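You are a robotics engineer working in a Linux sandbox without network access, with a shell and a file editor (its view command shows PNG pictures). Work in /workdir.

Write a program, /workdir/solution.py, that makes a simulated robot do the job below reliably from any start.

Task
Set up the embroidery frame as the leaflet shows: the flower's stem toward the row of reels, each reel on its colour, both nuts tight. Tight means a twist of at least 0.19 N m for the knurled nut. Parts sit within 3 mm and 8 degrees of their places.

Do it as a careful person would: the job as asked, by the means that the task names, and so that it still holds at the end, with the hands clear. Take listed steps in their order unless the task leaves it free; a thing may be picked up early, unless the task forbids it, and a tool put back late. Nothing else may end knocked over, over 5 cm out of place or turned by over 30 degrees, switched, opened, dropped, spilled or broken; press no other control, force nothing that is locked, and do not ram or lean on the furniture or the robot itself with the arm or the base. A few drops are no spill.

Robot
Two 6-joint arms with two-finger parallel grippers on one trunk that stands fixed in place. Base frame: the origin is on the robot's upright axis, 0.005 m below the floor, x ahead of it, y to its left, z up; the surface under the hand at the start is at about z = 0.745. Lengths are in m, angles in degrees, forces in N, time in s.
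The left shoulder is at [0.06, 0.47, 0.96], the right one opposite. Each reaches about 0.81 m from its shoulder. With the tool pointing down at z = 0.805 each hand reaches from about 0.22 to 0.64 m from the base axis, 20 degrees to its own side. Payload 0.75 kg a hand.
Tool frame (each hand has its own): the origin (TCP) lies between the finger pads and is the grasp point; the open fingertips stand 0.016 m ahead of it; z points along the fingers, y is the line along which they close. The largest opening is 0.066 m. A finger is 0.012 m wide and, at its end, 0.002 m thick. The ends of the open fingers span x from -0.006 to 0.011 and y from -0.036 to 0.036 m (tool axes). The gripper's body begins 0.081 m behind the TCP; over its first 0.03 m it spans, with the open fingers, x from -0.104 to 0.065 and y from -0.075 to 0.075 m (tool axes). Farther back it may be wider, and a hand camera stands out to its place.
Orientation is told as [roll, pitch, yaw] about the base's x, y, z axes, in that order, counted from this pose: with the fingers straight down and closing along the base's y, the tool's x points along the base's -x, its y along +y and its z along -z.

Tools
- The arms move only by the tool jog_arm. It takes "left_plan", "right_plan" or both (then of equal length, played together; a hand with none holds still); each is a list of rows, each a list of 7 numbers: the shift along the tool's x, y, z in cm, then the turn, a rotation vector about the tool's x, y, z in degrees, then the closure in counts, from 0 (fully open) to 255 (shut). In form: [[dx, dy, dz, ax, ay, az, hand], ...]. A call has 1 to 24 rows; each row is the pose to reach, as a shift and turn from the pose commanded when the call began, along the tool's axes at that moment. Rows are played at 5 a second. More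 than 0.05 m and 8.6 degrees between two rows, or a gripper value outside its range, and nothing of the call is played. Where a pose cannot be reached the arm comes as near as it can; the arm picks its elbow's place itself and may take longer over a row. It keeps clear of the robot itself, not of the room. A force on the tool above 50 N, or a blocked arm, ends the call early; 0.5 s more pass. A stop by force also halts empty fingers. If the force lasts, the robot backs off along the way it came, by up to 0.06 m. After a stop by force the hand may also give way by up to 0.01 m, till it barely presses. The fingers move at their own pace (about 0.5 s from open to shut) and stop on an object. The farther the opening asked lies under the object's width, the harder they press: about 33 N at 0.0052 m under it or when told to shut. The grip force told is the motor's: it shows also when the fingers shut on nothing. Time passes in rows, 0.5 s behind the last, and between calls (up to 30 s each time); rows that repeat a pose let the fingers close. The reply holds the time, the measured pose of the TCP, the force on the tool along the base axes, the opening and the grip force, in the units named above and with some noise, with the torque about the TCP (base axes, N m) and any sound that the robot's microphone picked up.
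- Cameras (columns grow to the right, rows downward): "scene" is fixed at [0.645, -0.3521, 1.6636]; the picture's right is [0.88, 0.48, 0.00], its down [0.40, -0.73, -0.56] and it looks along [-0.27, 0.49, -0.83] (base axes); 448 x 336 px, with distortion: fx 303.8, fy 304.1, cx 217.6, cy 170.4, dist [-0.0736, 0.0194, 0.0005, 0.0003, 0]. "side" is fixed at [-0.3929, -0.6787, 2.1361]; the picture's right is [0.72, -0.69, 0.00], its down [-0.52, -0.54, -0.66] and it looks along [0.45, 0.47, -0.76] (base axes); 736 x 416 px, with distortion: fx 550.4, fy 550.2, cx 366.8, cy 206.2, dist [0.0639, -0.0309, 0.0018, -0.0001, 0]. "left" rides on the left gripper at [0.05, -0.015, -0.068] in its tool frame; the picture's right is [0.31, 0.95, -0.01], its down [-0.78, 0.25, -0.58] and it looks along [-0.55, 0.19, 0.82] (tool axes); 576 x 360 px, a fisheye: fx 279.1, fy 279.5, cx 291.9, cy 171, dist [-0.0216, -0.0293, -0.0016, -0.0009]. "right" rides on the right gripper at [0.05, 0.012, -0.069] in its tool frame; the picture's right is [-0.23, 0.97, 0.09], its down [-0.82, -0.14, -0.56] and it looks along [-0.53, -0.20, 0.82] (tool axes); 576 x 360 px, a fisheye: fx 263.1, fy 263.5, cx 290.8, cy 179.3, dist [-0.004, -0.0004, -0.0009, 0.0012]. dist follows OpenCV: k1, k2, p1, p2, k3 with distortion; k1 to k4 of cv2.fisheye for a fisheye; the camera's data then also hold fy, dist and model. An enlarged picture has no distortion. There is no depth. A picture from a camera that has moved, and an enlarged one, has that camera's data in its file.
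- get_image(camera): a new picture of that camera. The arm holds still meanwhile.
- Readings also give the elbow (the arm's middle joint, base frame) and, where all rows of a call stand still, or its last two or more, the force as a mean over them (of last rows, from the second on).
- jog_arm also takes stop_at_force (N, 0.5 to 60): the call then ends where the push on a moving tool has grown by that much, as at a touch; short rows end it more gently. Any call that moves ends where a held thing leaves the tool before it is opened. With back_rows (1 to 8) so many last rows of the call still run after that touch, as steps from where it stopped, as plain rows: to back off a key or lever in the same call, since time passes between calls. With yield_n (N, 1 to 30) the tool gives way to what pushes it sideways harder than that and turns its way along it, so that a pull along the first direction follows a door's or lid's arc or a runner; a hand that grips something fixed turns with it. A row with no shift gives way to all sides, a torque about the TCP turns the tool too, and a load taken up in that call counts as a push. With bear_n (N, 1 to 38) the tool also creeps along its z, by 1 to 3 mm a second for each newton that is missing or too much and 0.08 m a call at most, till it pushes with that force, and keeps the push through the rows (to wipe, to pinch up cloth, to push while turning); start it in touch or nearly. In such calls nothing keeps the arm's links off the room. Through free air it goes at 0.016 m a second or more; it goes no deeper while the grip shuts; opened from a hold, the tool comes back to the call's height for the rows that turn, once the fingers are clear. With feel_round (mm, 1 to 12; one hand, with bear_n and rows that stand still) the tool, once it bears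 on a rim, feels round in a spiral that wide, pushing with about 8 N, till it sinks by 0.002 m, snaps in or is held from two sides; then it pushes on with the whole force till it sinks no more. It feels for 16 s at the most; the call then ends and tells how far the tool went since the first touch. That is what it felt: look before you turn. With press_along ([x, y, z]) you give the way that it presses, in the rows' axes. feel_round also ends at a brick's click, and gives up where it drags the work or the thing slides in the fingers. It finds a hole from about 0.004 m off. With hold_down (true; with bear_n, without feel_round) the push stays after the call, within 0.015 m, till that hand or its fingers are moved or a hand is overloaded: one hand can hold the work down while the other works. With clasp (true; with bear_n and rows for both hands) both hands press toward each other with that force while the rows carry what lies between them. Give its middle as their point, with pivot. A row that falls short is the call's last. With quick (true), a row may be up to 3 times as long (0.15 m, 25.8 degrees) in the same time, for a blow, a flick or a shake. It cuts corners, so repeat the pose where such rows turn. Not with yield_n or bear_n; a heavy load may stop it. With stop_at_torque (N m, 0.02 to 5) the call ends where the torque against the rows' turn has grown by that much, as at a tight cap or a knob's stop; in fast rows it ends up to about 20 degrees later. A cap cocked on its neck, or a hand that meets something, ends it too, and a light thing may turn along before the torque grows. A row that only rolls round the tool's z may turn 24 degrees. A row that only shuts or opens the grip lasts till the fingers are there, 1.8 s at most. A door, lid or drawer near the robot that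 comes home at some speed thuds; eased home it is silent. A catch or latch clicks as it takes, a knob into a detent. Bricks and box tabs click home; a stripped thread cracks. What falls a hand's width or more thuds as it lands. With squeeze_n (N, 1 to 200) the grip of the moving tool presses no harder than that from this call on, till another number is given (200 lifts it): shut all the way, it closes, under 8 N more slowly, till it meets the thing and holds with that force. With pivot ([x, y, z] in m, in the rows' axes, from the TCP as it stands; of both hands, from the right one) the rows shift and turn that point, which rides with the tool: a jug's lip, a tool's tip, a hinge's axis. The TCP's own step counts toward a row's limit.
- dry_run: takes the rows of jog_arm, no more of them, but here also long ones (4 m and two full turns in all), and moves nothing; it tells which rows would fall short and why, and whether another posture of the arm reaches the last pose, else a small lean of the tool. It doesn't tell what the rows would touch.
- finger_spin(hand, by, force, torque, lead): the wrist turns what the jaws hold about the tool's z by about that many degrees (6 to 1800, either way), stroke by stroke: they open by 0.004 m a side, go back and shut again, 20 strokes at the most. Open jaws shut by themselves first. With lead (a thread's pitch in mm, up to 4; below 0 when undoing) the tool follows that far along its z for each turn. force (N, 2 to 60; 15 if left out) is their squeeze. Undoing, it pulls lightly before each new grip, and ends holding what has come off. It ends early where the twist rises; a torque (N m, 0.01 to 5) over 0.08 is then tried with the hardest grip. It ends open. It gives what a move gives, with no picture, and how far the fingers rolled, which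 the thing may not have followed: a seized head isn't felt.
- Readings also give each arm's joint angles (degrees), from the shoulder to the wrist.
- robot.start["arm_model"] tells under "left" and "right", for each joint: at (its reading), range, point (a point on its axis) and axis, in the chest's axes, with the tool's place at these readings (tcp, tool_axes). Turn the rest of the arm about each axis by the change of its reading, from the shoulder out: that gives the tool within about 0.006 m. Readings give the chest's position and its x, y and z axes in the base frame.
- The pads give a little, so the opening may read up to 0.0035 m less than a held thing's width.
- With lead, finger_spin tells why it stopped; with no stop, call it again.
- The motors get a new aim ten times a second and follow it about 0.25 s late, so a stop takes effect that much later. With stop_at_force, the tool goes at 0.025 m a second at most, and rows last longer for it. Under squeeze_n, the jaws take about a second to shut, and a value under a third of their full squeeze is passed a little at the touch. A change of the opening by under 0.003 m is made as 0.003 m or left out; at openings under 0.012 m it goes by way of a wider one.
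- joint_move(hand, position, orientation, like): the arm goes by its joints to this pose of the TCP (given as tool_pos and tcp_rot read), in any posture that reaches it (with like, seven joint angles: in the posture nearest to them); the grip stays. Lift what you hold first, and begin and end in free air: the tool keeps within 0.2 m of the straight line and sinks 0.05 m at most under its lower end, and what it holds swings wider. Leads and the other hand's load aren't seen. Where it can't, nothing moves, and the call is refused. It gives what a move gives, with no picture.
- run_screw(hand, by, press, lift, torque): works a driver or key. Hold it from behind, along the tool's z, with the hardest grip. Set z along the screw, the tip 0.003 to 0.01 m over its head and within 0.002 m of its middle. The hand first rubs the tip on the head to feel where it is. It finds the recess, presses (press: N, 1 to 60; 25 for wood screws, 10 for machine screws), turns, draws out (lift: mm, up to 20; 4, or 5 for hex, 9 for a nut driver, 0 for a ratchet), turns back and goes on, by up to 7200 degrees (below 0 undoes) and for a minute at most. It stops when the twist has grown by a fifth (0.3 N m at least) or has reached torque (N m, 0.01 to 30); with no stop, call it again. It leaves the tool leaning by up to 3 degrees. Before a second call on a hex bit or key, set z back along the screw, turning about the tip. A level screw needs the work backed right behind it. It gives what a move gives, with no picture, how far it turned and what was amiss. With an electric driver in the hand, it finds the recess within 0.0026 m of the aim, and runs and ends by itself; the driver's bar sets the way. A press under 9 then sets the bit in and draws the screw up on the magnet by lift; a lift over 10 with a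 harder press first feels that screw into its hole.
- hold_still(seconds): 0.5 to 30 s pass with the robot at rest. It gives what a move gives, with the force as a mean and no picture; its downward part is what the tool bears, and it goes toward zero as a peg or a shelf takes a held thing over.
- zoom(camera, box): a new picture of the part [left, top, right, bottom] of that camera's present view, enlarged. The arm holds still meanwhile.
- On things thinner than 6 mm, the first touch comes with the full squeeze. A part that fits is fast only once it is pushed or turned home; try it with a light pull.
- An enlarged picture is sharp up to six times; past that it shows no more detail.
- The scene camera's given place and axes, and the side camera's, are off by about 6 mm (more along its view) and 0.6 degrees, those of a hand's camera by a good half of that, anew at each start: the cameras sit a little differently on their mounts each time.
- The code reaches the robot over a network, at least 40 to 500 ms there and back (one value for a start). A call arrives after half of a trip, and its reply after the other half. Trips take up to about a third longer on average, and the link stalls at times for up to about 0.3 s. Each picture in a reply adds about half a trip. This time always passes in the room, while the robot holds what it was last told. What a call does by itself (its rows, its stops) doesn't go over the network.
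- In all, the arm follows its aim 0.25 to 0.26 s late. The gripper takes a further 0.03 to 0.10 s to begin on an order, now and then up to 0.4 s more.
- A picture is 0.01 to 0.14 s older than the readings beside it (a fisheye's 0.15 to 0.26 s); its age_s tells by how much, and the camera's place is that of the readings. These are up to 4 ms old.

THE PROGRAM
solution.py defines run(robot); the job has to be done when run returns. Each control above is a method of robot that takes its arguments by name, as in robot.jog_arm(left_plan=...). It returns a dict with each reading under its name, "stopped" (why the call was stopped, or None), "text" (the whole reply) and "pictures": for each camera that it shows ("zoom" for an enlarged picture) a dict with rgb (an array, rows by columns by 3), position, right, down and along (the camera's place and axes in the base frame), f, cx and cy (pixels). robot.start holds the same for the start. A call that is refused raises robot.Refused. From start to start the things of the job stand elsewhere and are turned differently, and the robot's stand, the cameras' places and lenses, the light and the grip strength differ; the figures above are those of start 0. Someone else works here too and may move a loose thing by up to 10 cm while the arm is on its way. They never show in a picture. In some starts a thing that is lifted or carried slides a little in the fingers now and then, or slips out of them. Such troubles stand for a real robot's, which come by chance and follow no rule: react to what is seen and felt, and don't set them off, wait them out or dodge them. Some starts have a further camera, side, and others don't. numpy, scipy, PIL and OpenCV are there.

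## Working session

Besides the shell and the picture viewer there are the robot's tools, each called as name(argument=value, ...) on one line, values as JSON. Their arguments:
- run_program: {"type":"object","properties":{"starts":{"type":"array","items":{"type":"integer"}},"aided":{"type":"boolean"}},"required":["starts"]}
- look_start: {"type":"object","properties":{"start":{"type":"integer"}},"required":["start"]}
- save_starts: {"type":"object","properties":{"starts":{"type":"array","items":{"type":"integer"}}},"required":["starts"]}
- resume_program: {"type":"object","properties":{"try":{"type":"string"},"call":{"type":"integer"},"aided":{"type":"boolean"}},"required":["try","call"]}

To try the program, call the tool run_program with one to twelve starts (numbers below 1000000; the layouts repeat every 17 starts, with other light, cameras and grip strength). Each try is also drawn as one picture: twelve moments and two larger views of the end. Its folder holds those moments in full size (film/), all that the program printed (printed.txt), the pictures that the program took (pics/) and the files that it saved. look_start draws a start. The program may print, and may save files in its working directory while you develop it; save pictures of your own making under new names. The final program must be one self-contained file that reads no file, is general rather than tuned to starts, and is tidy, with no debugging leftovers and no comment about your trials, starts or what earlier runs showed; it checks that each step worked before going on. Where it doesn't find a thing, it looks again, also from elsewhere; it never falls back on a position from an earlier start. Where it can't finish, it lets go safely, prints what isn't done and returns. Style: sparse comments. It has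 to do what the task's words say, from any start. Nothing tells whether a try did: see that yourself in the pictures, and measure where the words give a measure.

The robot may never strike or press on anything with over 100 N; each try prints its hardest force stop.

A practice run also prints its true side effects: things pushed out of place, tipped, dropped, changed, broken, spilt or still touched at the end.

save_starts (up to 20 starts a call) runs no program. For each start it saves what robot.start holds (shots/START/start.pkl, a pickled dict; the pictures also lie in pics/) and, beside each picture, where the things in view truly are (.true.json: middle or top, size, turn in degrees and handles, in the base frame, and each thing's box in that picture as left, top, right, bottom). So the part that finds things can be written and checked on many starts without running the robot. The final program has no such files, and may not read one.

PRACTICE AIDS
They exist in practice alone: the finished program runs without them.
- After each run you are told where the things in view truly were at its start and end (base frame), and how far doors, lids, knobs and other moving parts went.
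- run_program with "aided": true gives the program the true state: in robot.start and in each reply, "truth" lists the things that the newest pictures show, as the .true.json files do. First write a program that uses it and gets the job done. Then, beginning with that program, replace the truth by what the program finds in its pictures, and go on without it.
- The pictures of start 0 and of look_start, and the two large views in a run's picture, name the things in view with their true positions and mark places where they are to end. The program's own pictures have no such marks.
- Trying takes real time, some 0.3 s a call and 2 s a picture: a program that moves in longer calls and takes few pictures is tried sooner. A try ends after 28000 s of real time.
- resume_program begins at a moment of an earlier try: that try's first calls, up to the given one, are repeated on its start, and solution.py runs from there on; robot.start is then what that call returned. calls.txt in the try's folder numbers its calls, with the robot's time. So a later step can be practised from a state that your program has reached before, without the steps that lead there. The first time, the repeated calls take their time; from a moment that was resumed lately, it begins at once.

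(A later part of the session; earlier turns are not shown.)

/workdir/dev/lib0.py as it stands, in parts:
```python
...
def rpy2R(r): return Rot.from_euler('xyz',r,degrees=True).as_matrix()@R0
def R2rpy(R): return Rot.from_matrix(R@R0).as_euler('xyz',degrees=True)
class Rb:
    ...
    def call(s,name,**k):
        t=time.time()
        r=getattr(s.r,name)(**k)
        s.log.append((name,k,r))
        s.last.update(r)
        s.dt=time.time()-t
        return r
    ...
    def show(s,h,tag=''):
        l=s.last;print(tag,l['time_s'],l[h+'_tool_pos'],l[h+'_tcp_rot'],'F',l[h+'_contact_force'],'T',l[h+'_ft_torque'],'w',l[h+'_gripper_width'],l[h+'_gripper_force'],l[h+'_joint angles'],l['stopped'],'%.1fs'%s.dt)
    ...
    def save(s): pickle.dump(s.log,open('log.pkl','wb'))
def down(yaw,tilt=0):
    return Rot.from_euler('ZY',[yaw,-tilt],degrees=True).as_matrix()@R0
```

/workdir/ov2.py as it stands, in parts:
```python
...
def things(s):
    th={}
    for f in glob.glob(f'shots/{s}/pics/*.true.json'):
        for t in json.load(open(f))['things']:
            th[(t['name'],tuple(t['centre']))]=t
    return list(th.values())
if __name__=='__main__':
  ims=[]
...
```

```bash
cd /workdir; cat > dev/kin.py <<'E'
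import numpy as np
from scipy.spatial.transform import Rotation as Rot
SIDE={'right':1.,'left':-1.}
L3=0.1998
def rz(a): c,s=np.cos(a),np.sin(a); return np.array([[c,-s,0],[s,c,0],[0,0,1.]])
def ry(a): c,s=np.cos(a),np.sin(a); return np.array([[c,0,s],[0,1.,0],[-s,0,c]])
def fk(h,q):
    g=SIDE[h]; R=rz(q[0])@ry(q[1]); p=np.array([.06,-.47*g,.96])+R@[.06,0,.3]
    R=R@ry(q[2]); p=p+R@[0,0,.3]; R=R@rz(q[3])@ry(q[4])@rz(q[5])
    return p+R[:,2]*L3,R
def ik(h,p,R,near=0.):
    w=np.array(p)-R[:,2]*L3-[.06,-.47*SIDE[h],.96]
    a=np.hypot(.06,.3);o=np.arctan2(.06,.3);d=np.linalg.norm(w)
    e=np.arccos(np.clip((d*d-a*a-.09)/(.6*a),-1,1))
    q0=np.arctan2(w[1],w[0]); q1=np.arctan2(np.hypot(w[0],w[1]),w[2])-np.arctan2(.3*np.sin(e),a+.3*np.cos(e))-o; q2=e+o
    M=(rz(q0)@ry(q1+q2)).T@R
    return np.array([q0,q1,q2,np.arctan2(M[1,2],M[0,2]),np.arccos(np.clip(M[2,2],-1,1)),np.arctan2(M[2,1],-M[2,0])])
def qread(h,r):
    q=np.radians(np.array(r[h+'_joint angles'])[[0,1,3,4,5,6]]); q[[0,3,5]]*=SIDE[h]; return q
def project(cam,P):
    d=(np.atleast_2d(P)-cam['position'])@np.array([cam['right'],cam['down'],cam['along']]).T
    m=cam.get('model')
    if m=='fisheye':
        r=np.hypot(d[:,0],d[:,1])+1e-12;t=np.arctan2(r,d[:,2]);k=cam['dist'];t2=t*t
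        u=d[:,:2]*(t*(1+t2*(k[0]+t2*(k[1]+t2*(k[2]+t2*k[3]))))/r)[:,None]
    else:
        u=d[:,:2]/d[:,2:]
        if m:
            k=cam['dist'];r2=(u*u).sum(1);u=u*(1+r2*(k[0]+r2*k[1]))[:,None]
    return u*[cam['f'],cam.get('fy',cam['f'])]+[cam['cx'],cam['cy']]
E
cat > t.py <<'E'
import sys;sys.path.insert(0,'dev')
from kin import *;from lib0 import *
np.set_printoptions(precision=2,suppress=True,linewidth=200)
L=pickle.load(open('runs/003_start0/log.pkl','rb'))
for n,k,r in L[::6]+L[-1:]:
    if 'right_tool_pos' in r:
        for h in ('right',):
            print(np.degrees(ik(h,r[h+'_tool_pos'],rpy2R(r[h+'_tcp_rot']))-qread(h,r)))
for s in range(17):
    r=pickle.load(open(f'shots/{s}/start.pkl','rb'))
    o=[]
    for h in('left','right'):
        c=r['pictures'][h];R=rpy2R(r[h+'_tcp_rot'])
        o+=[(fk(h,qread(h,r))[0]-r[h+'_tool_pos'])*1e3,R.T@(c['position']-r[h+'_tool_pos'])*1e3,R.T@c['along'],c['f']]
    print(s,*o)
E
python3 t.py
cat dev/lib0.py dev/kin.py > solution.py; cat >> solution.py <<'E'
def run(robot):
    b=Rb(robot)
    T={}
    for t in robot.start['truth']: T.setdefault(t['name'],t)
    def view(h,target,dist,yaw,tilt,zs):
        c=robot.start['pictures'][h];R=rpy2R(robot.start[h+'_tcp_rot'])
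        cp=R.T@(c['position']-robot.start[h+'_tool_pos'])
        ray=np.array([-.25,-cp[1]*8,1]);ray/=np.linalg.norm(ray)
        Rt=down(yaw,tilt); p=np.array(target)-Rt@(cp+ray*dist)
        try: b.call('joint_move',hand=h,position=[float(x) for x in p],orientation=[float(x) for x in R2rpy(Rt)])
        except robot.Refused as e: print('refused',e); return
        b.call('hold_still',seconds=.5); b.show(h)
        c=b.call('get_image',camera=h)['pictures'][h]
        for z,w in zs:
            u=project(c,z)[0]
            box=[int(max(0,u[0]-w)),int(max(0,u[1]-w)),int(min(576,u[0]+w)),int(min(360,u[1]+w))]
            b.call('zoom',camera=h,box=box); print(len(b.log)-1,z)
    C=lambda n:np.array(T[n]['centre'])
    view('right',C('frame post'),.19,30,0,[(C('frame post'),65),(C('pink floss reel'),60)])
    view('right',C('knurled nut'),.19,30,0,[(C('knurled nut'),50)])
    view('right',C('hooped flower embroidery'),.22,30,0,[(C('hooped flower embroidery'),110)])
    view('right',C('pincushion'),.25,30,40,[(C('pincushion'),50),(C('pink floss reel'),55),(C('frame post'),55),([.438,-.239,.752],50),(C('hooped flower embroidery'),90)])
    view('right',[.66,.0,.87],.33,10,30,[([.66,.0,.87],130)])
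    b.call('joint_move',hand='right',position=[.3,-.3,1.0],orientation=[0,0,0])
    view('left',C('hoop cradle'),.22,0,-10,[(C('hoop cradle'),140),(C('hoop cradle')+[0,.085,0],60)])
    view('left',C('hoop cradle'),.22,0,30,[(C('hoop cradle'),140),(C('hoop cradle')+[0,.085,0],60)])
    view('left',C('clamp ring'),.22,0,15,[(C('clamp ring'),140),(C('clamp ring')+[0,.085,0],60)])
    B=C('hoop frame base')
    view('left',B,.28,-30,0,[(B-[0,0,.04],150)])
    view('left',B,.28,-30,35,[(B-[0,0,.02],150),([.385,.235,.775],75),([.478,.275,.83],50)])
    b.call('zoom',camera='side',box=[385,80,525,232])
    b.save()
E
```

```text
[ 0.05 -0.17  0.25 -0.05 -0.05  0.04]
[-0.03 -0.16  0.15 -0.06 -0.08  0.03]
[ 0.02 -0.08  0.04 -0.06  0.04  0.08]
[-0.02 -0.08  0.13 -0.12 -0.01  0.06]
[-0.03 -0.03  0.03 -0.11 -0.01  0.13]
[-0.04 -0.08  0.11 -0.07 -0.    0.03]
[ 0.01 -0.18  0.26 -0.1  -0.14 -0.01]
[ 0.03 -0.09  0.07  0.04  0.03  0.02]
[ 0.   -0.08  0.16 -0.11 -0.08  0.02]
[-0.01 -0.15  0.16  0.05 -0.12  0.08]
0 [ 0.53 -0.25 -0.  ] [ 49.6  -16.22 -69.57] [-0.55  0.19  0.82] 279.1 [ 0.56  0.25 -0.4 ] [ 50.1   12.23 -68.17] [-0.53 -0.21  0.82] 263.1
1 [ 0.51 -0.23 -0.55] [ 43.08 -16.65 -69.31] [-0.6   0.11  0.79] 284.4 [ 0.43 -0.02  0.29] [ 47.67  15.53 -72.98] [-0.61 -0.13  0.78] 265.9
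2 [ 0.1  -0.39 -0.61] [ 49.64 -12.68 -72.95] [-0.55  0.11  0.83] 298.3 [ 0.24  0.69 -0.06] [ 56.81  14.32 -72.28] [-0.58 -0.13  0.8 ] 270.4
3 [ 0.05 -0.1  -0.26] [ 46.55 -16.01 -71.42] [-0.58  0.22  0.78] 279.2 [0.31 0.51 0.14] [ 53.24  16.24 -72.71] [-0.58 -0.2   0.79] 284.2
4 [ 0.67 -0.71 -0.28] [ 52.4  -13.9  -69.07] [-0.65  0.1   0.76] 272.6 [ 0.31  0.26 -0.02] [ 54.72  11.93 -71.18] [-0.6  -0.13  0.79] 299.5
5 [ 0.25 -0.34 -0.17] [ 55.96 -13.74 -72.67] [-0.52  0.16  0.84] 311.1 [ 0.62  0.47 -0.3 ] [ 52.87   9.87 -67.47] [-0.51 -0.2   0.84] 270.0
6 [ 0.3  -0.45  0.49] [ 54.06 -10.77 -72.06] [-0.57  0.21  0.8 ] 275.8 [ 0.52  0.18 -0.63] [ 51.77  16.54 -70.88] [-0.62 -0.13  0.77] 272.1
7 [-0.28 -0.28 -0.44] [ 46.94 -14.41 -72.77] [-0.5   0.17  0.85] 272.4 [ 0.15  0.23 -0.47] [ 44.69  10.41 -67.61] [-0.57 -0.14  0.81] 285.8
8 [ 0.54 -0.07 -0.21] [ 57.06 -13.45 -74.9 ] [-0.57  0.16  0.81] 261.5 [-0.05  0.78 -0.6 ] [ 49.68  18.73 -73.34] [-0.6  -0.18  0.78] 290.7
9 [ 0.18 -0.43 -0.29] [ 45.53 -15.15 -71.67] [-0.49  0.18  0.85] 289.7 [-0.38  0.45  0.28] [ 48.2    7.92 -71.77] [-0.65 -0.13  0.75] 281.5
10 [ 0.24 -0.24 -0.34] [ 51.68 -19.75 -73.52] [-0.62  0.23  0.75] 271.4 [0.04 0.57 0.07] [ 48.41  17.21 -67.85] [-0.57 -0.16  0.81] 275.5
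11 [ 0.08 -0.41 -0.13] [ 46.06 -15.   -70.  ] [-0.53  0.2   0.83] 283.4 [ 0.11  0.35 -0.26] [ 51.08  14.16 -72.47] [-0.56 -0.11  0.82] 287.8
12 [ 0.48 -0.18 -0.04] [ 50.34 -20.41 -72.82] [-0.57  0.1   0.81] 277.8 [0.24 0.23 0.17] [ 48.23  16.29 -69.54] [-0.55 -0.2   0.81] 282.1
13 [ 0.06 -0.3  -0.04] [ 51.18 -18.28 -74.2 ] [-0.6   0.14  0.79] 292.0 [ 0.15  0.22 -0.35] [ 47.34   9.26 -67.67] [-0.61 -0.22  0.76] 278.1
14 [ 0.1  -0.42  0.04] [ 53.24 -15.27 -73.06] [-0.64  0.15  0.75] 274.1 [ 0.29  0.42 -0.26] [ 51.37  18.51 -71.87] [-0.5  -0.18  0.85] 276.9
15 [ 0.64 -0.36 -0.41] [ 55.01 -11.49 -70.02] [-0.52  0.2   0.83] 274.9 [-0.08  0.43  0.3 ] [ 50.55  11.94 -70.28] [-0.52 -0.1   0.85] 297.6
16 [-0.21 -0.32 -0.75] [ 51.37 -16.17 -71.49] [-0.54  0.13  0.83] 265.9 [ 0.14  0.53 -0.26] [ 49.29   6.85 -69.55] [-0.62 -0.14  0.77] 278.7
```

run_program(starts=[0], aided=true)

```text
start 0: the program ran to its end; ended at 52 s after 49 calls; force stops 0; side effects: none; picture: runs/004_start0/film.png
truly, at the start (base frame, m): hoop frame base middle [0.461, 0.186, 0.799], turned -85.0 degrees; frame post middle [0.381, -0.148, 0.768], turned -134.0 degrees; frame post middle [0.34, -0.019, 0.768], turned -80.0 degrees; hoop cradle middle [0.336, 0.49, 0.754], turned -85.0 degrees; hooped flower embroidery middle [0.515, -0.099, 0.752], turned -62.0 degrees; clamp ring middle [0.679, 0.453, 0.75], turned -81.0 degrees; yellow floss reel middle [0.332, 0.045, 0.763], turned 160.0 degrees; green floss reel middle [0.284, -0.124, 0.763], turned -112.0 degrees; pink floss reel middle [0.404, -0.199, 0.763], turned -35.0 degrees; pincushion middle [0.497, -0.205, 0.762], turned -62.0 degrees; knurled nut middle [0.302, -0.197, 0.752], turned 152.0 degrees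; knurled nut middle [0.438, -0.239, 0.752], turned -72.0 degrees; embroidery frame leaflet middle [0.715, 0.094, 0.877], turned -93.0 degrees
truly, at the end (base frame, m): hoop frame base middle [0.461, 0.186, 0.799], turned -85.0 degrees; frame post middle [0.381, -0.148, 0.768], turned -134.0 degrees; frame post middle [0.34, -0.019, 0.768], turned -80.0 degrees; hoop cradle middle [0.336, 0.49, 0.754], turned -85.0 degrees; hooped flower embroidery middle [0.515, -0.099, 0.752], turned -62.0 degrees; clamp ring middle [0.679, 0.453, 0.75], turned -81.0 degrees; yellow floss reel middle [0.332, 0.045, 0.763], turned 160.0 degrees; green floss reel middle [0.284, -0.124, 0.763], turned -112.0 degrees; pink floss reel middle [0.404, -0.199, 0.763], turned -35.0 degrees; pincushion middle [0.497, -0.205, 0.762], turned -62.0 degrees; knurled nut middle [0.302, -0.197, 0.752], turned 152.0 degrees; knurled nut middle [0.438, -0.239, 0.752], turned -72.0 degrees; blank card middle [0.342, -0.542, 0.758], turned -85.0 degrees; grey thread cone middle [0.627, -0.367, 0.803], turned -111.0 degrees; embroidery frame leaflet middle [0.715, 0.094, 0.877], turned -93.0 degrees
 3.4 [0.378, -0.1428, 0.8632] [-0.8, 2.5, 30.0] F [10.5, 11.3, -1.7] T [-0.17, 0.21, -0.02] w 0.0659 0.1 [45.8, 28.7, 0.0, 87.4, -0.1, 66.6, 15.8] None 0.5s
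4 [ 0.381 -0.148  0.768]
5 [ 0.404 -0.199  0.763]
 8.0 [0.3012, -0.1931, 0.8544] [-0.8, 2.0, 29.9] F [9.0, 9.2, -2.8] T [-0.17, 0.22, 0.0] w 0.0659 0.0 [49.0, 15.0, 0.0, 112.0, -0.1, 55.3, 19.0] None 0.6s
9 [ 0.302 -0.197  0.752]
 13.3 [0.5056, -0.0933, 0.8881] [-0.3, 0.9, 30.0] F [-18.6, -15.1, -2.2] T [0.19, -0.2, -0.03] w 0.0659 0.1 [40.2, 59.2, 0.0, 26.0, -0.1, 95.8, 10.2] None 0.6s
13 [ 0.515 -0.099  0.752]
 19.1 [0.386, -0.2556, 0.8759] [-0.5, -38.0, 30.5] F [9.0, 6.4, -2.4] T [-0.19, 0.13, -0.14] w 0.0659 0.1 [35.0, 1.7, 0.0, 136.7, -41.6, 5.0, 45.0] None 0.6s
17 [ 0.497 -0.205  0.762]
18 [ 0.404 -0.199  0.763]
19 [ 0.381 -0.148  0.768]
20 [0.438, -0.239, 0.752]
21 [ 0.515 -0.099  0.752]
refused it found no way there; nothing moved
 28.3 [0.3573, 0.4783, 0.8952] [0.0, 10.1, -0.1] F [2.3, -1.0, 5.1] T [0.05, 0.26, -0.03] w 0.0659 0.0 [-1.4, 4.1, 0.0, 118.8, -0.3, 67.2, -1.4] None 0.5s
26 [0.336 0.49  0.754]
27 [0.336 0.575 0.754]
 33.4 [0.2603, 0.4781, 0.8726] [-0.3, -29.1, 0.1] F [9.1, -1.2, 0.0] T [-0.01, 0.33, -0.02] w 0.0659 0.1 [-4.9, -36.0, 0.0, 165.5, 7.0, 21.8, -10.8] None 0.5s
31 [0.336 0.49  0.754]
32 [0.336 0.575 0.754]
 39.5 [0.6356, 0.4434, 0.8786] [0.0, -13.9, -0.1] F [-3.4, 0.4, 2.6] T [-0.06, 0.17, -0.04] w 0.0659 0.1 [2.9, 40.1, 0.0, 65.0, -0.8, 61.1, 3.1] None 0.5s
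36 [0.679 0.453 0.75 ]
37 [0.679 0.538 0.75 ]
 44.4 [0.4378, 0.1789, 0.9777] [0.3, 2.6, -29.8] F [14.3, -11.3, 1.6] T [0.09, 0.15, -0.05] w 0.0659 0.1 [37.6, 26.5, 0.0, 68.2, 0.1, 87.9, 7.7] None 0.5s
41 [0.461 0.186 0.759]
 49.2 [0.34, 0.236, 0.9422] [0.4, -33.2, -29.8] F [7.7, -7.2, -0.5] T [0.21, 0.21, 0.1] w 0.0659 0.0 [44.5, -10.8, 0.0, 132.2, -18.4, 27.6, 28.8] None 0.5s
45 [0.461 0.186 0.779]
46 [0.385, 0.235, 0.775]
47 [0.478, 0.275, 0.83]
```

```bash
cd /workdir; cat > dev/mont.py <<'E'
import sys,pickle,cv2,numpy as np
def mont(ims,out,cols=3,w=460,h=460,tags=None):
    o=[]
    for n,i in enumerate(ims):
        s=min(w/i.shape[1],h/i.shape[0]); j=cv2.resize(i,None,fx=s,fy=s,interpolation=cv2.INTER_AREA if s<1 else cv2.INTER_CUBIC)[:h,:w]
        c=np.zeros((h,w,3),np.uint8);c[:j.shape[0],:j.shape[1]]=j
        if tags: cv2.putText(c,str(tags[n]),(3,14),0,.5,(255,255,0),1)
        o.append(c)
    while len(o)%cols:o.append(o[0]*0)
    cv2.imwrite(out,np.vstack([np.hstack(o[i:i+cols]) for i in range(0,len(o),cols)])[...,::-1])
if __name__=='__main__':
    L=pickle.load(open(sys.argv[1]+'/log.pkl','rb'))
    ix=[int(i) for i in sys.argv[3:]]
    mont([list(L[i][2]['pictures'].values())[0]['rgb'] for i in ix],sys.argv[2],tags=ix)
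E
python3 dev/mont.py runs/004_start0 pics/m1.png 4 5 9 17 18 19 20 21 13; python3 dev/mont.py runs/004_start0 pics/m2.png 26 27 31 32 36 41 45 46 47
```

```text
(no output)
```

View /workdir/pics/m1.png

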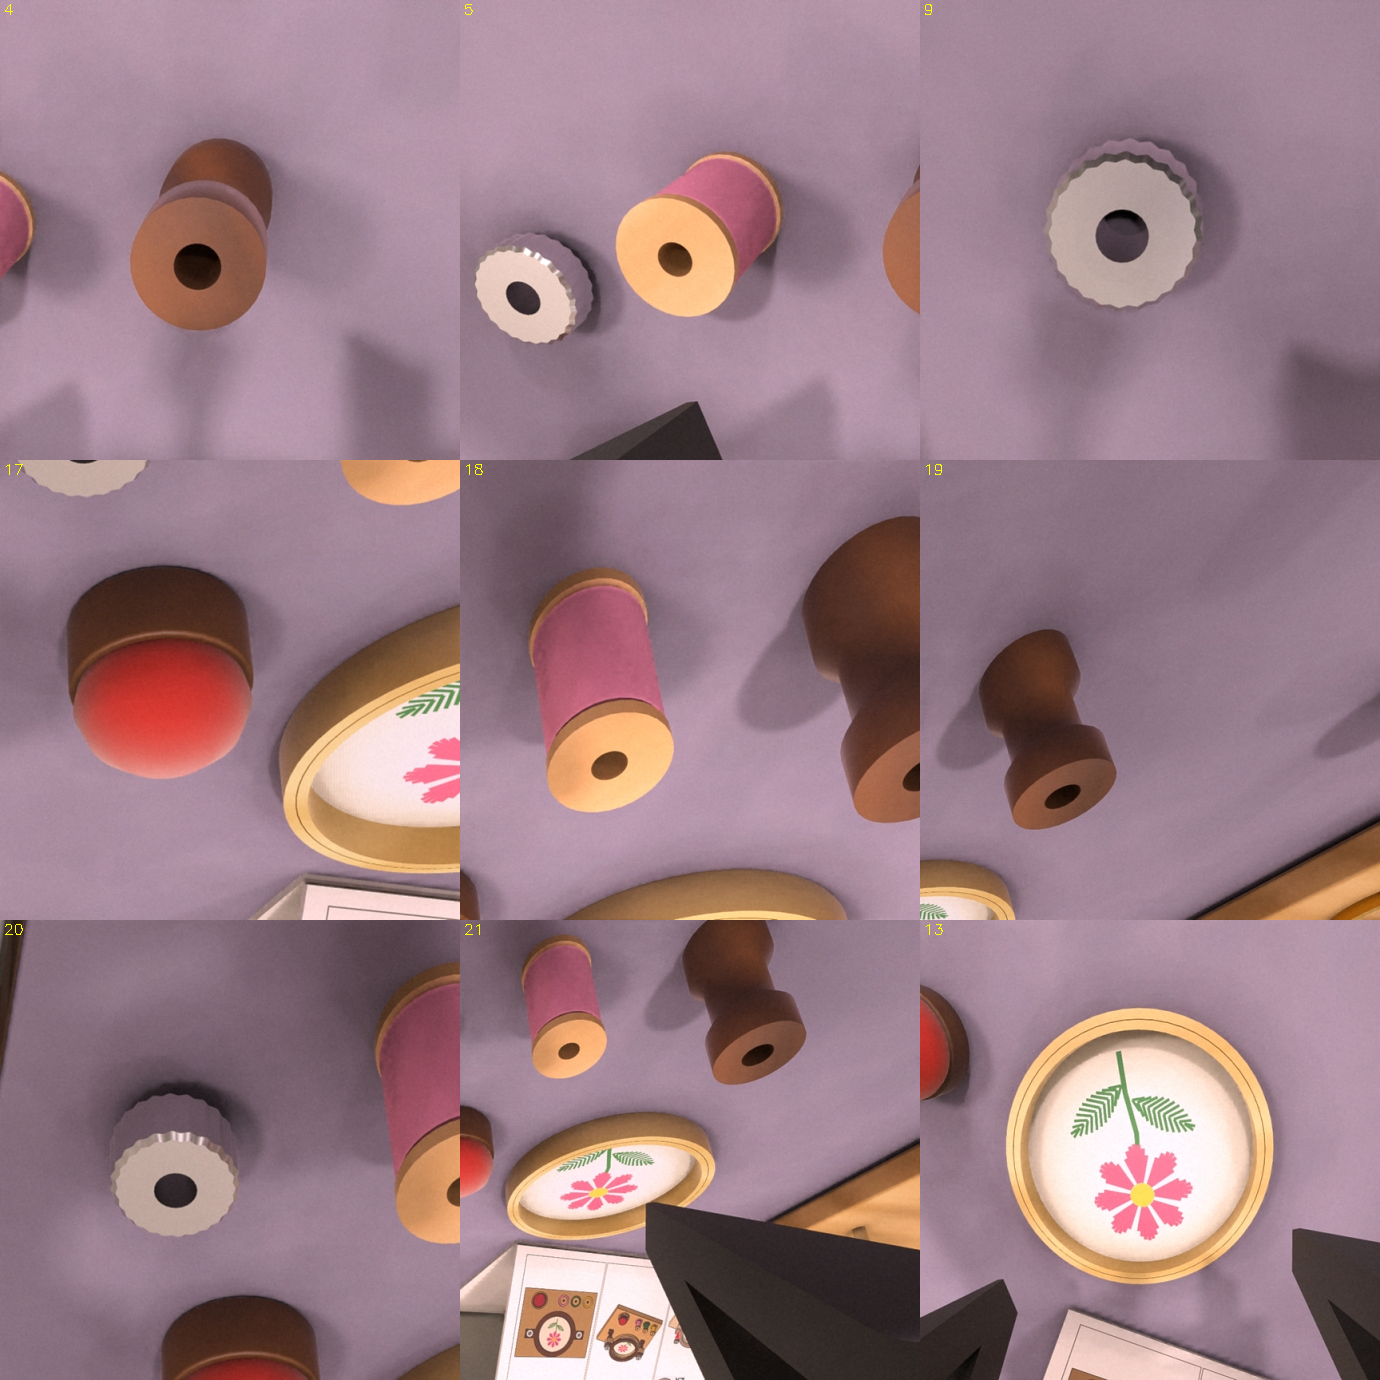

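View /workdir/pics/m2.png

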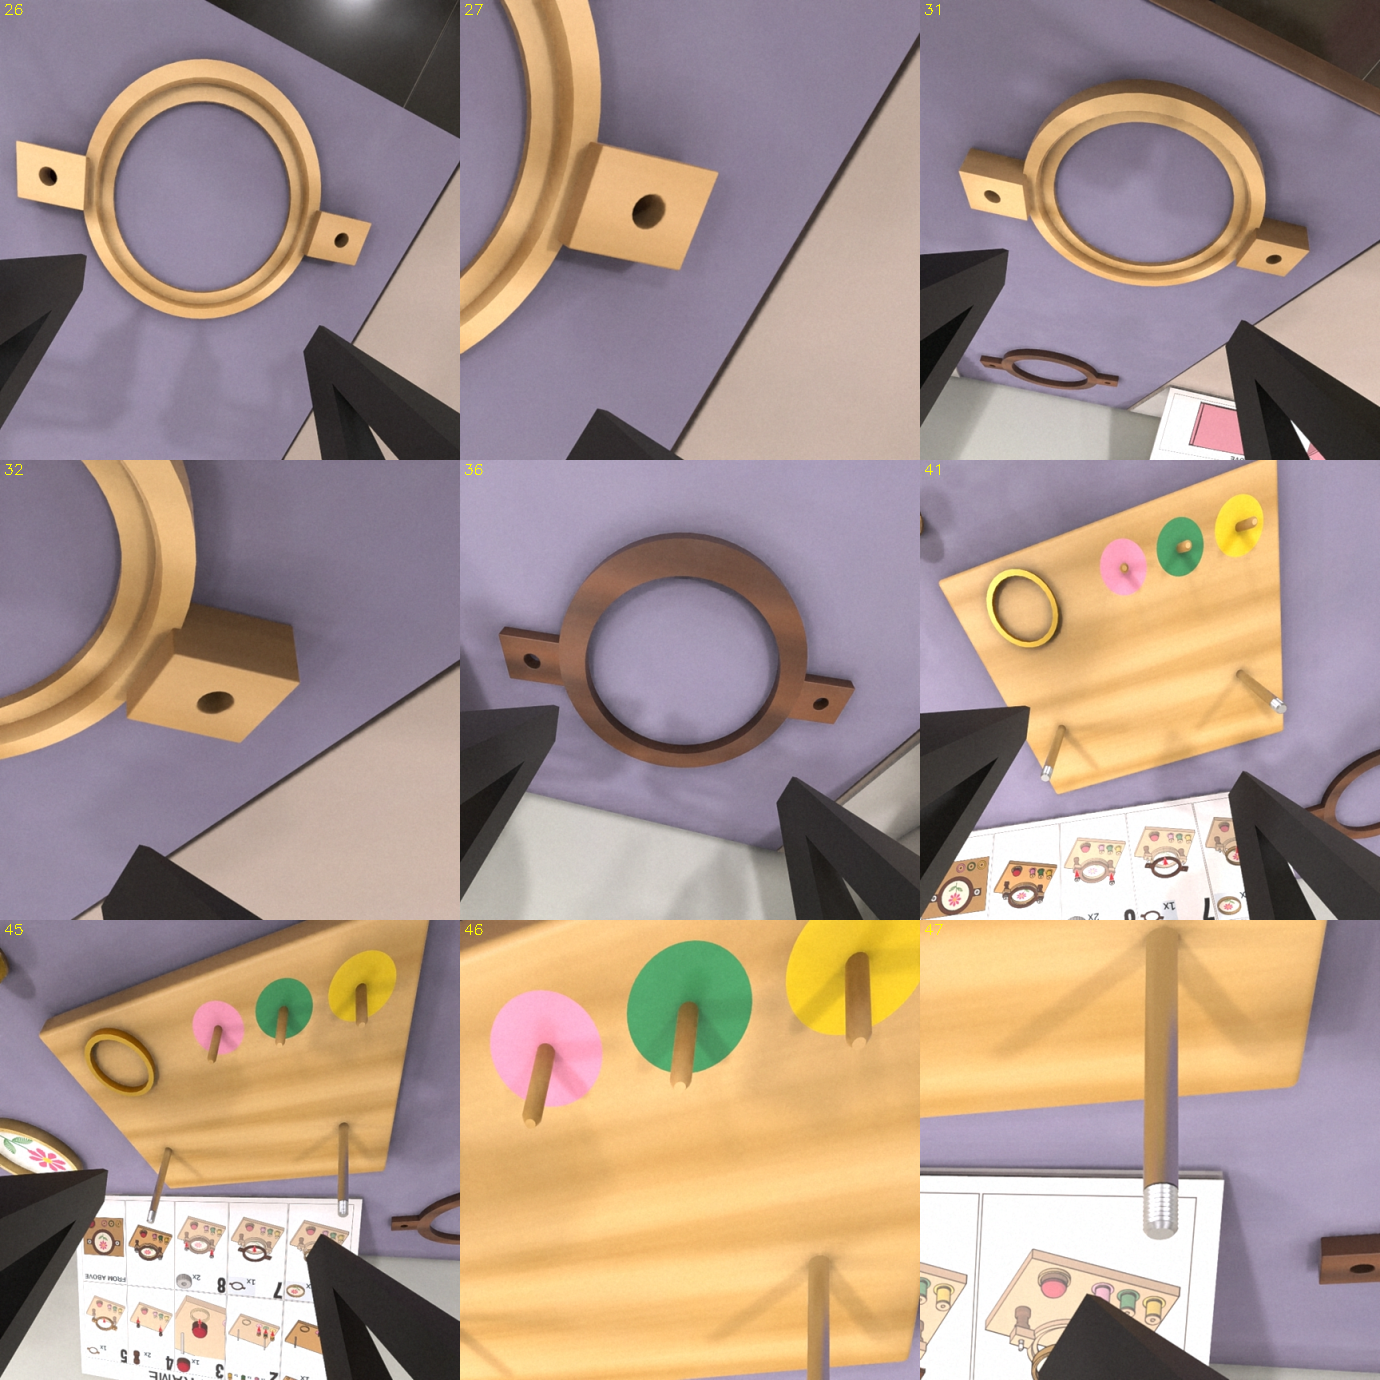

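View /workdir/runs/004_start0/pics/048_zoom.png

```text
The path /workdir/runs/004_start0/pics/048_zoom.png does not exist. Please provide a valid path.
```

```bash
cd /workdir; cat dev/lib0.py dev/kin.py > solution.py; cat >> solution.py <<'E'
def run(robot):
    b=Rb(robot)
    b.call('joint_move',hand='right',position=[.3,-.45,1.0],orientation=[0,0,0])
    for box in ([400,85,470,150],[450,105,520,175],[385,125,455,195],[435,155,510,230]):
        b.call('zoom',camera='side',box=box)
    b.save()
E
```

```text
(no output)
```

run_program(starts=[0], aided=true)

```text
start 0: the program ran to its end; ended at 5 s after 5 calls; force stops 0; side effects: none; picture: runs/005_start0/film.png
truly, at the start (base frame, m): hoop frame base middle [0.461, 0.186, 0.799], turned -85.0 degrees; frame post middle [0.381, -0.148, 0.768], turned -134.0 degrees; frame post middle [0.34, -0.019, 0.768], turned -80.0 degrees; hoop cradle middle [0.336, 0.49, 0.754], turned -85.0 degrees; hooped flower embroidery middle [0.515, -0.099, 0.752], turned -62.0 degrees; clamp ring middle [0.679, 0.453, 0.75], turned -81.0 degrees; yellow floss reel middle [0.332, 0.045, 0.763], turned 160.0 degrees; green floss reel middle [0.284, -0.124, 0.763], turned -112.0 degrees; pink floss reel middle [0.404, -0.199, 0.763], turned -35.0 degrees; pincushion middle [0.497, -0.205, 0.762], turned -62.0 degrees; knurled nut middle [0.302, -0.197, 0.752], turned 152.0 degrees; knurled nut middle [0.438, -0.239, 0.752], turned -72.0 degrees; embroidery frame leaflet middle [0.715, 0.094, 0.877], turned -93.0 degrees
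truly, at the end (base frame, m): hoop frame base middle [0.461, 0.186, 0.799], turned -85.0 degrees; frame post middle [0.381, -0.148, 0.768], turned -134.0 degrees; frame post middle [0.34, -0.019, 0.768], turned -80.0 degrees; hoop cradle middle [0.336, 0.49, 0.754], turned -85.0 degrees; hooped flower embroidery middle [0.515, -0.099, 0.752], turned -62.0 degrees; clamp ring middle [0.679, 0.453, 0.75], turned -81.0 degrees; yellow floss reel middle [0.332, 0.045, 0.763], turned 160.0 degrees; green floss reel middle [0.284, -0.124, 0.763], turned -112.0 degrees; pink floss reel middle [0.404, -0.199, 0.763], turned -35.0 degrees; pincushion middle [0.497, -0.205, 0.762], turned -62.0 degrees; knurled nut middle [0.302, -0.197, 0.752], turned 152.0 degrees; knurled nut middle [0.438, -0.239, 0.752], turned -72.0 degrees; blank card middle [0.342, -0.542, 0.758], turned -85.0 degrees; grey thread cone middle [0.627, -0.367, 0.803], turned -111.0 degrees; pattern card middle [0.599, -0.576, 0.758], turned -95.0 degrees
```

```bash
cd /workdir; python3 -c "
import sys;sys.path.insert(0,'dev')
from mont import *
L=pickle.load(open('runs/005_start0/log.pkl','rb'))
mont([l[2]['pictures']['zoom']['rgb'][:,110:626] for l in L[2:]],'pics/m1.png',2,774,624)"
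```

```text
(no output)
```

View /workdir/pics/m1.png

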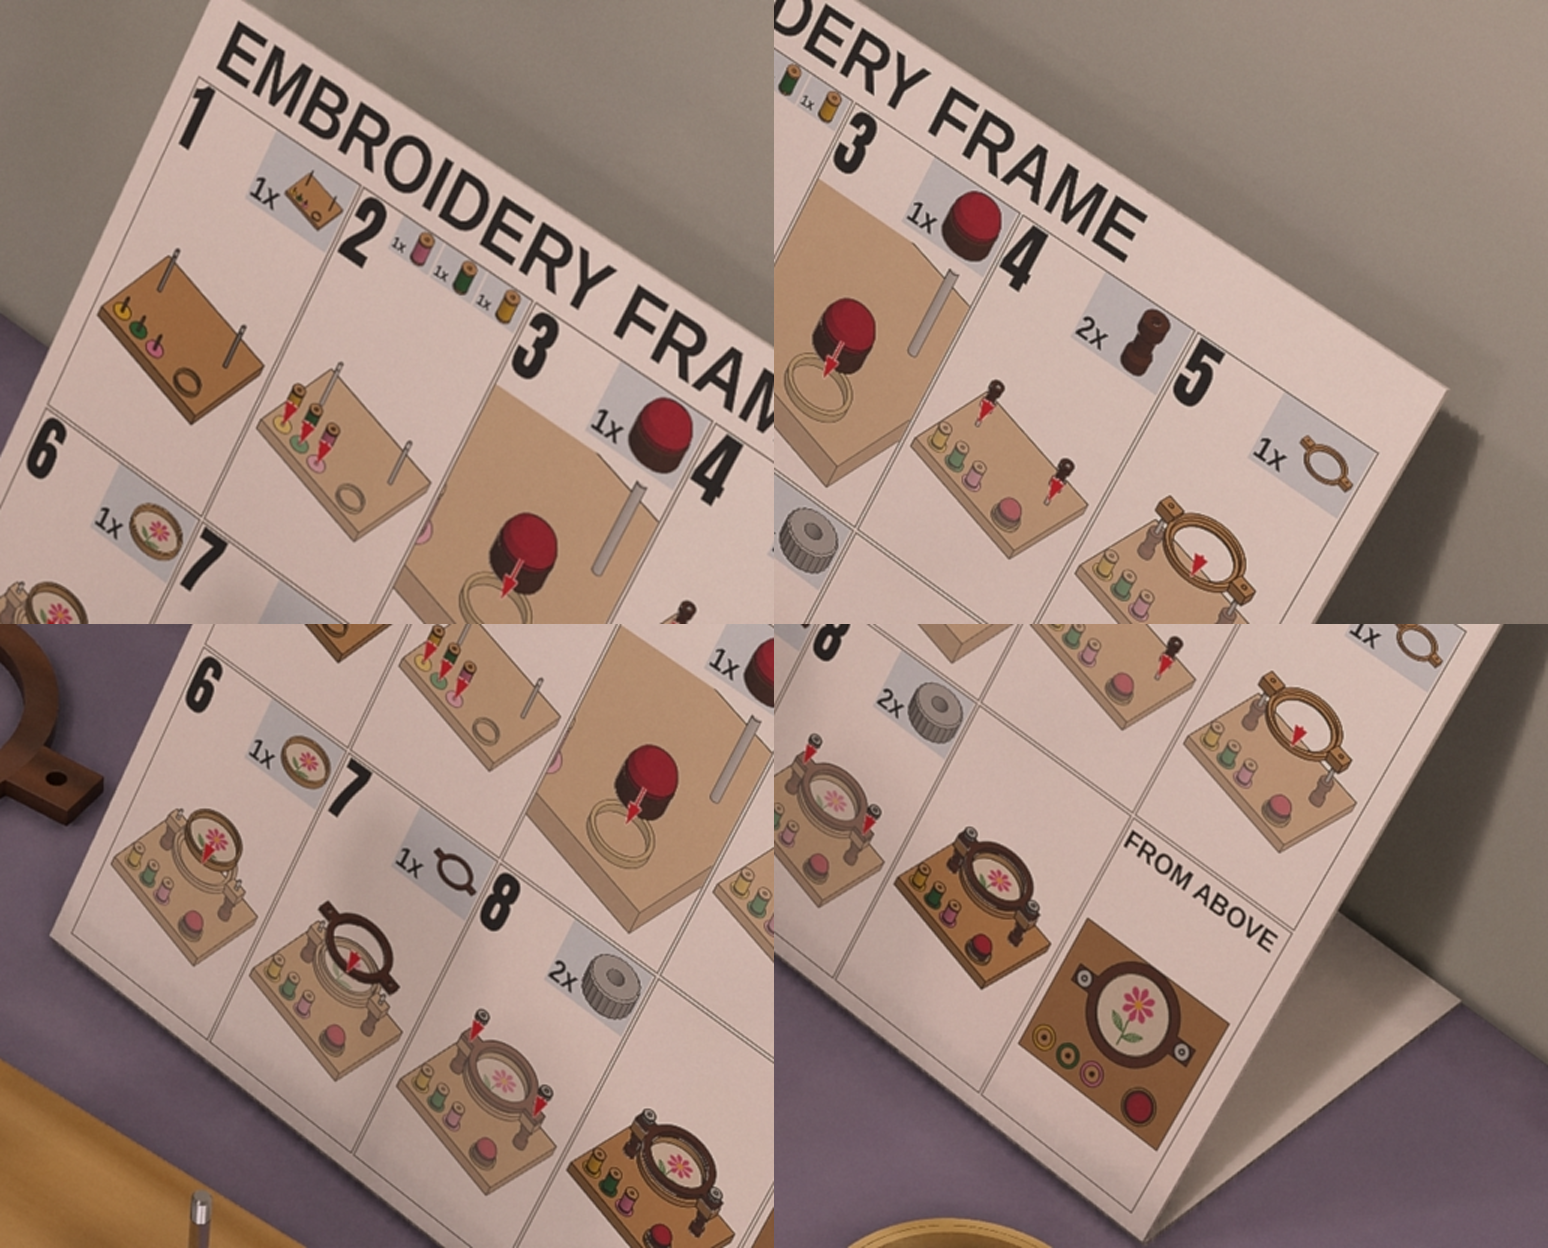

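```bash
cd /workdir; cat > t.py <<'E'
import sys;sys.path.insert(0,'dev')
from kin import *;from lib0 import *;from ov2 import things
import cv2
from scipy.optimize import least_squares
np.set_printoptions(precision=2,suppress=True,linewidth=200)
S={}
for s in range(17):
    T=things(s);k=[t for t in T if t['name']=='hoop frame base'][0]['size'][0]/.26
    for t in T:S.setdefault(t['name'],[]).append(np.array(t['size'])/k*1e3)
for n,v in S.items():print(n,len(v),np.mean(v,0),np.std(v,0))
L=pickle.load(open('runs/004_start0/log.pkl','rb'))
k=576/460
V={41:dict(c1=(20,121),c2=(137,334),c3=(363,270),ring=(102,148),d3=(203,107),d2=(260,87),d1=(319,65),p3=(204,108),p2=(266,85),p1=(334,61),rb=(141,268),rt=(126,317),lb=(321,214),lt=(360,248)),
45:dict(c1=(40,112),c2=(173,268),c3=(385,250),ring=(121,143),d3=(218,107),d2=(284,88),d1=(362,65),p3=(211,140),p2=(280,124),p1=(362,103),rb=(168,231),rt=(151,300),lb=(344,206),lt=(343,293))}
cams={i:L[i][2]['pictures']['zoom'] for i in V}
import json
c=json.load(open('runs/002_start0/pics/003_zoom.json'));cams[0]={k:np.array(v) for k,v in c.items()}
V={i:{n:np.array(p)*k for n,p in v.items()} for i,v in V.items()}
V[0]=dict(c1=(75,215),c2=(283,296),c3=(362,89),c4=(174,26),ring=(130,180),d3=(158,117),d2=(175,84),d1=(190,54),p3=(159,100),p2=(176,67),p1=(191,35),rb=(222,235),rt=(231,187),lb=(285,94),lt=(295,41))
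def pts(x):
    return dict(c1=(130,-108,0),c2=(130,108,0),c3=(-130,108,0),c4=(-130,-108,0),ring=(x[0],x[1],5),d1=(x[2],x[4],0),d2=(x[2]+x[3],x[4],0),d3=(x[2]+2*x[3],x[4],0),
     p1=(x[2],x[4],x[5]),p2=(x[2]+x[3],x[4],x[5]),p3=(x[2]+2*x[3],x[4],x[5]),rb=(x[6],x[7],0),rt=(x[6],x[7],x[8]),lb=(-x[6],x[7],0),lt=(-x[6],x[7],x[8]))
def res(x):
    P=pts(x);o=[]
    for j,(i,v) in enumerate(V.items()):
        d=x[9+6*j:15+6*j]
        Q=np.array([P[n] for n in v])*.9423e-3@(Rot.from_rotvec(d[3:],degrees=True).as_matrix()@rz(np.radians(-85))).T+[.461,.186,.76]+d[:3]*1e-3
        o.append((project(cams[i],Q)-np.array(list(v.values()))).ravel())
    return np.concatenate(o)
r=least_squares(res,[80,-70,-100,40,-80,25,88,30,100]+[0]*18);print(r.x[:9],r.x[9:].reshape(3,6),np.abs(r.fun).max())
E
python3 t.py
```

```text
hoop frame base 17 [260.   215.04 114.75] [0.   0.46 0.32]
frame post 34 [26.06 26.06 49.91] [0.26 0.26 0.34]
hoop cradle 17 [211.95 147.93  20.35] [0.41 0.34 0.23]
hooped flower embroidery 17 [128.05 128.05  16.04] [0.36 0.36 0.28]
clamp ring 17 [211.95 147.93  10.02] [0.41 0.34 0.31]
yellow floss reel 17 [25.13 23.67 38.01] [0.24 0.33 0.3 ]
green floss reel 17 [25.13 23.67 38.01] [0.24 0.33 0.3 ]
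pink floss reel 17 [25.13 23.67 38.01] [0.24 0.33 0.3 ]
pincushion 17 [43.97 43.97 36.44] [0.33 0.33 0.25]
knurled nut 34 [26.06 26.06 15.04] [0.26 0.26 0.27]
embroidery frame leaflet 13 [420.11 193.05 265.07] [22.69 10.43 14.32]
black thread cone 1 [ 67.83  66.88 118.7 ] [0. 0. 0.]
blank card 1 [207.25 170.51  24.49] [0. 0. 0.]
pattern card 1 [207.25 170.51  24.49] [0. 0. 0.]
pencil cup 2 [78.89 78.89 98.61] [0.47 0.47 0.59]
grey thread cone 1 [ 67.16  65.24 112.25] [0. 0. 0.]
[  75.82  -73.17 -101.48   45.67  -76.2    33.18   91.65   34.45   90.02] [[-11.23  -5.47   4.31  -1.51   2.4   -0.12]
 [ -5.57   8.15  -0.98   0.11   1.42   1.68]
 [  3.57  12.01 -13.17  -0.32  -0.65   0.03]] 2.5410460988040313
```

save_starts(starts=[17,18,19,20,21,22,23,24,25,26,27,28,29,30,31,32,33,34,35,36])

```text
shots/17: start.pkl, pics/000_scene.true.json, pics/000_right.true.json, pics/000_left.true.json, pics/000_side.true.json
shots/18: start.pkl, pics/000_scene.true.json, pics/000_right.true.json, pics/000_left.true.json, pics/000_side.true.json
shots/19: start.pkl, pics/000_scene.true.json, pics/000_right.true.json, pics/000_left.true.json, pics/000_side.true.json
shots/20: start.pkl, pics/000_scene.true.json, pics/000_right.true.json, pics/000_left.true.json, pics/000_side.true.json
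shots/21: start.pkl, pics/000_scene.true.json, pics/000_right.true.json, pics/000_left.true.json, pics/000_side.true.json
shots/22: start.pkl, pics/000_scene.true.json, pics/000_right.true.json, pics/000_left.true.json, pics/000_side.true.json
shots/23: start.pkl, pics/000_scene.true.json, pics/000_right.true.json, pics/000_left.true.json, pics/000_side.true.json
shots/24: start.pkl, pics/000_scene.true.json, pics/000_right.true.json, pics/000_left.true.json, pics/000_side.true.json
shots/25: start.pkl, pics/000_scene.true.json, pics/000_right.true.json, pics/000_left.true.json, pics/000_side.true.json
shots/26: start.pkl, pics/000_scene.true.json, pics/000_right.true.json, pics/000_left.true.json, pics/000_side.true.json
shots/27: start.pkl, pics/000_scene.true.json, pics/000_right.true.json, pics/000_left.true.json, pics/000_side.true.json
shots/28: start.pkl, pics/000_scene.true.json, pics/000_right.true.json, pics/000_left.true.json, pics/000_side.true.json
shots/29: start.pkl, pics/000_scene.true.json, pics/000_right.true.json, pics/000_left.true.json, pics/000_side.true.json
shots/30: start.pkl, pics/000_scene.true.json, pics/000_right.true.json, pics/000_left.true.json, pics/000_side.true.json
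shots/31: start.pkl, pics/000_scene.true.json, pics/000_right.true.json, pics/000_left.true.json, pics/000_side.true.json
shots/32: start.pkl, pics/000_scene.true.json, pics/000_right.true.json, pics/000_left.true.json, pics/000_side.true.json
shots/33: start.pkl, pics/000_scene.true.json, pics/000_right.true.json, pics/000_left.true.json, pics/000_side.true.json
shots/34: start.pkl, pics/000_scene.true.json, pics/000_right.true.json, pics/000_left.true.json, pics/000_side.true.json
shots/35: start.pkl, pics/000_scene.true.json, pics/000_right.true.json, pics/000_left.true.json, pics/000_side.true.json
shots/36: start.pkl, pics/000_scene.true.json, pics/000_right.true.json, pics/000_left.true.json, pics/000_side.true.json
```

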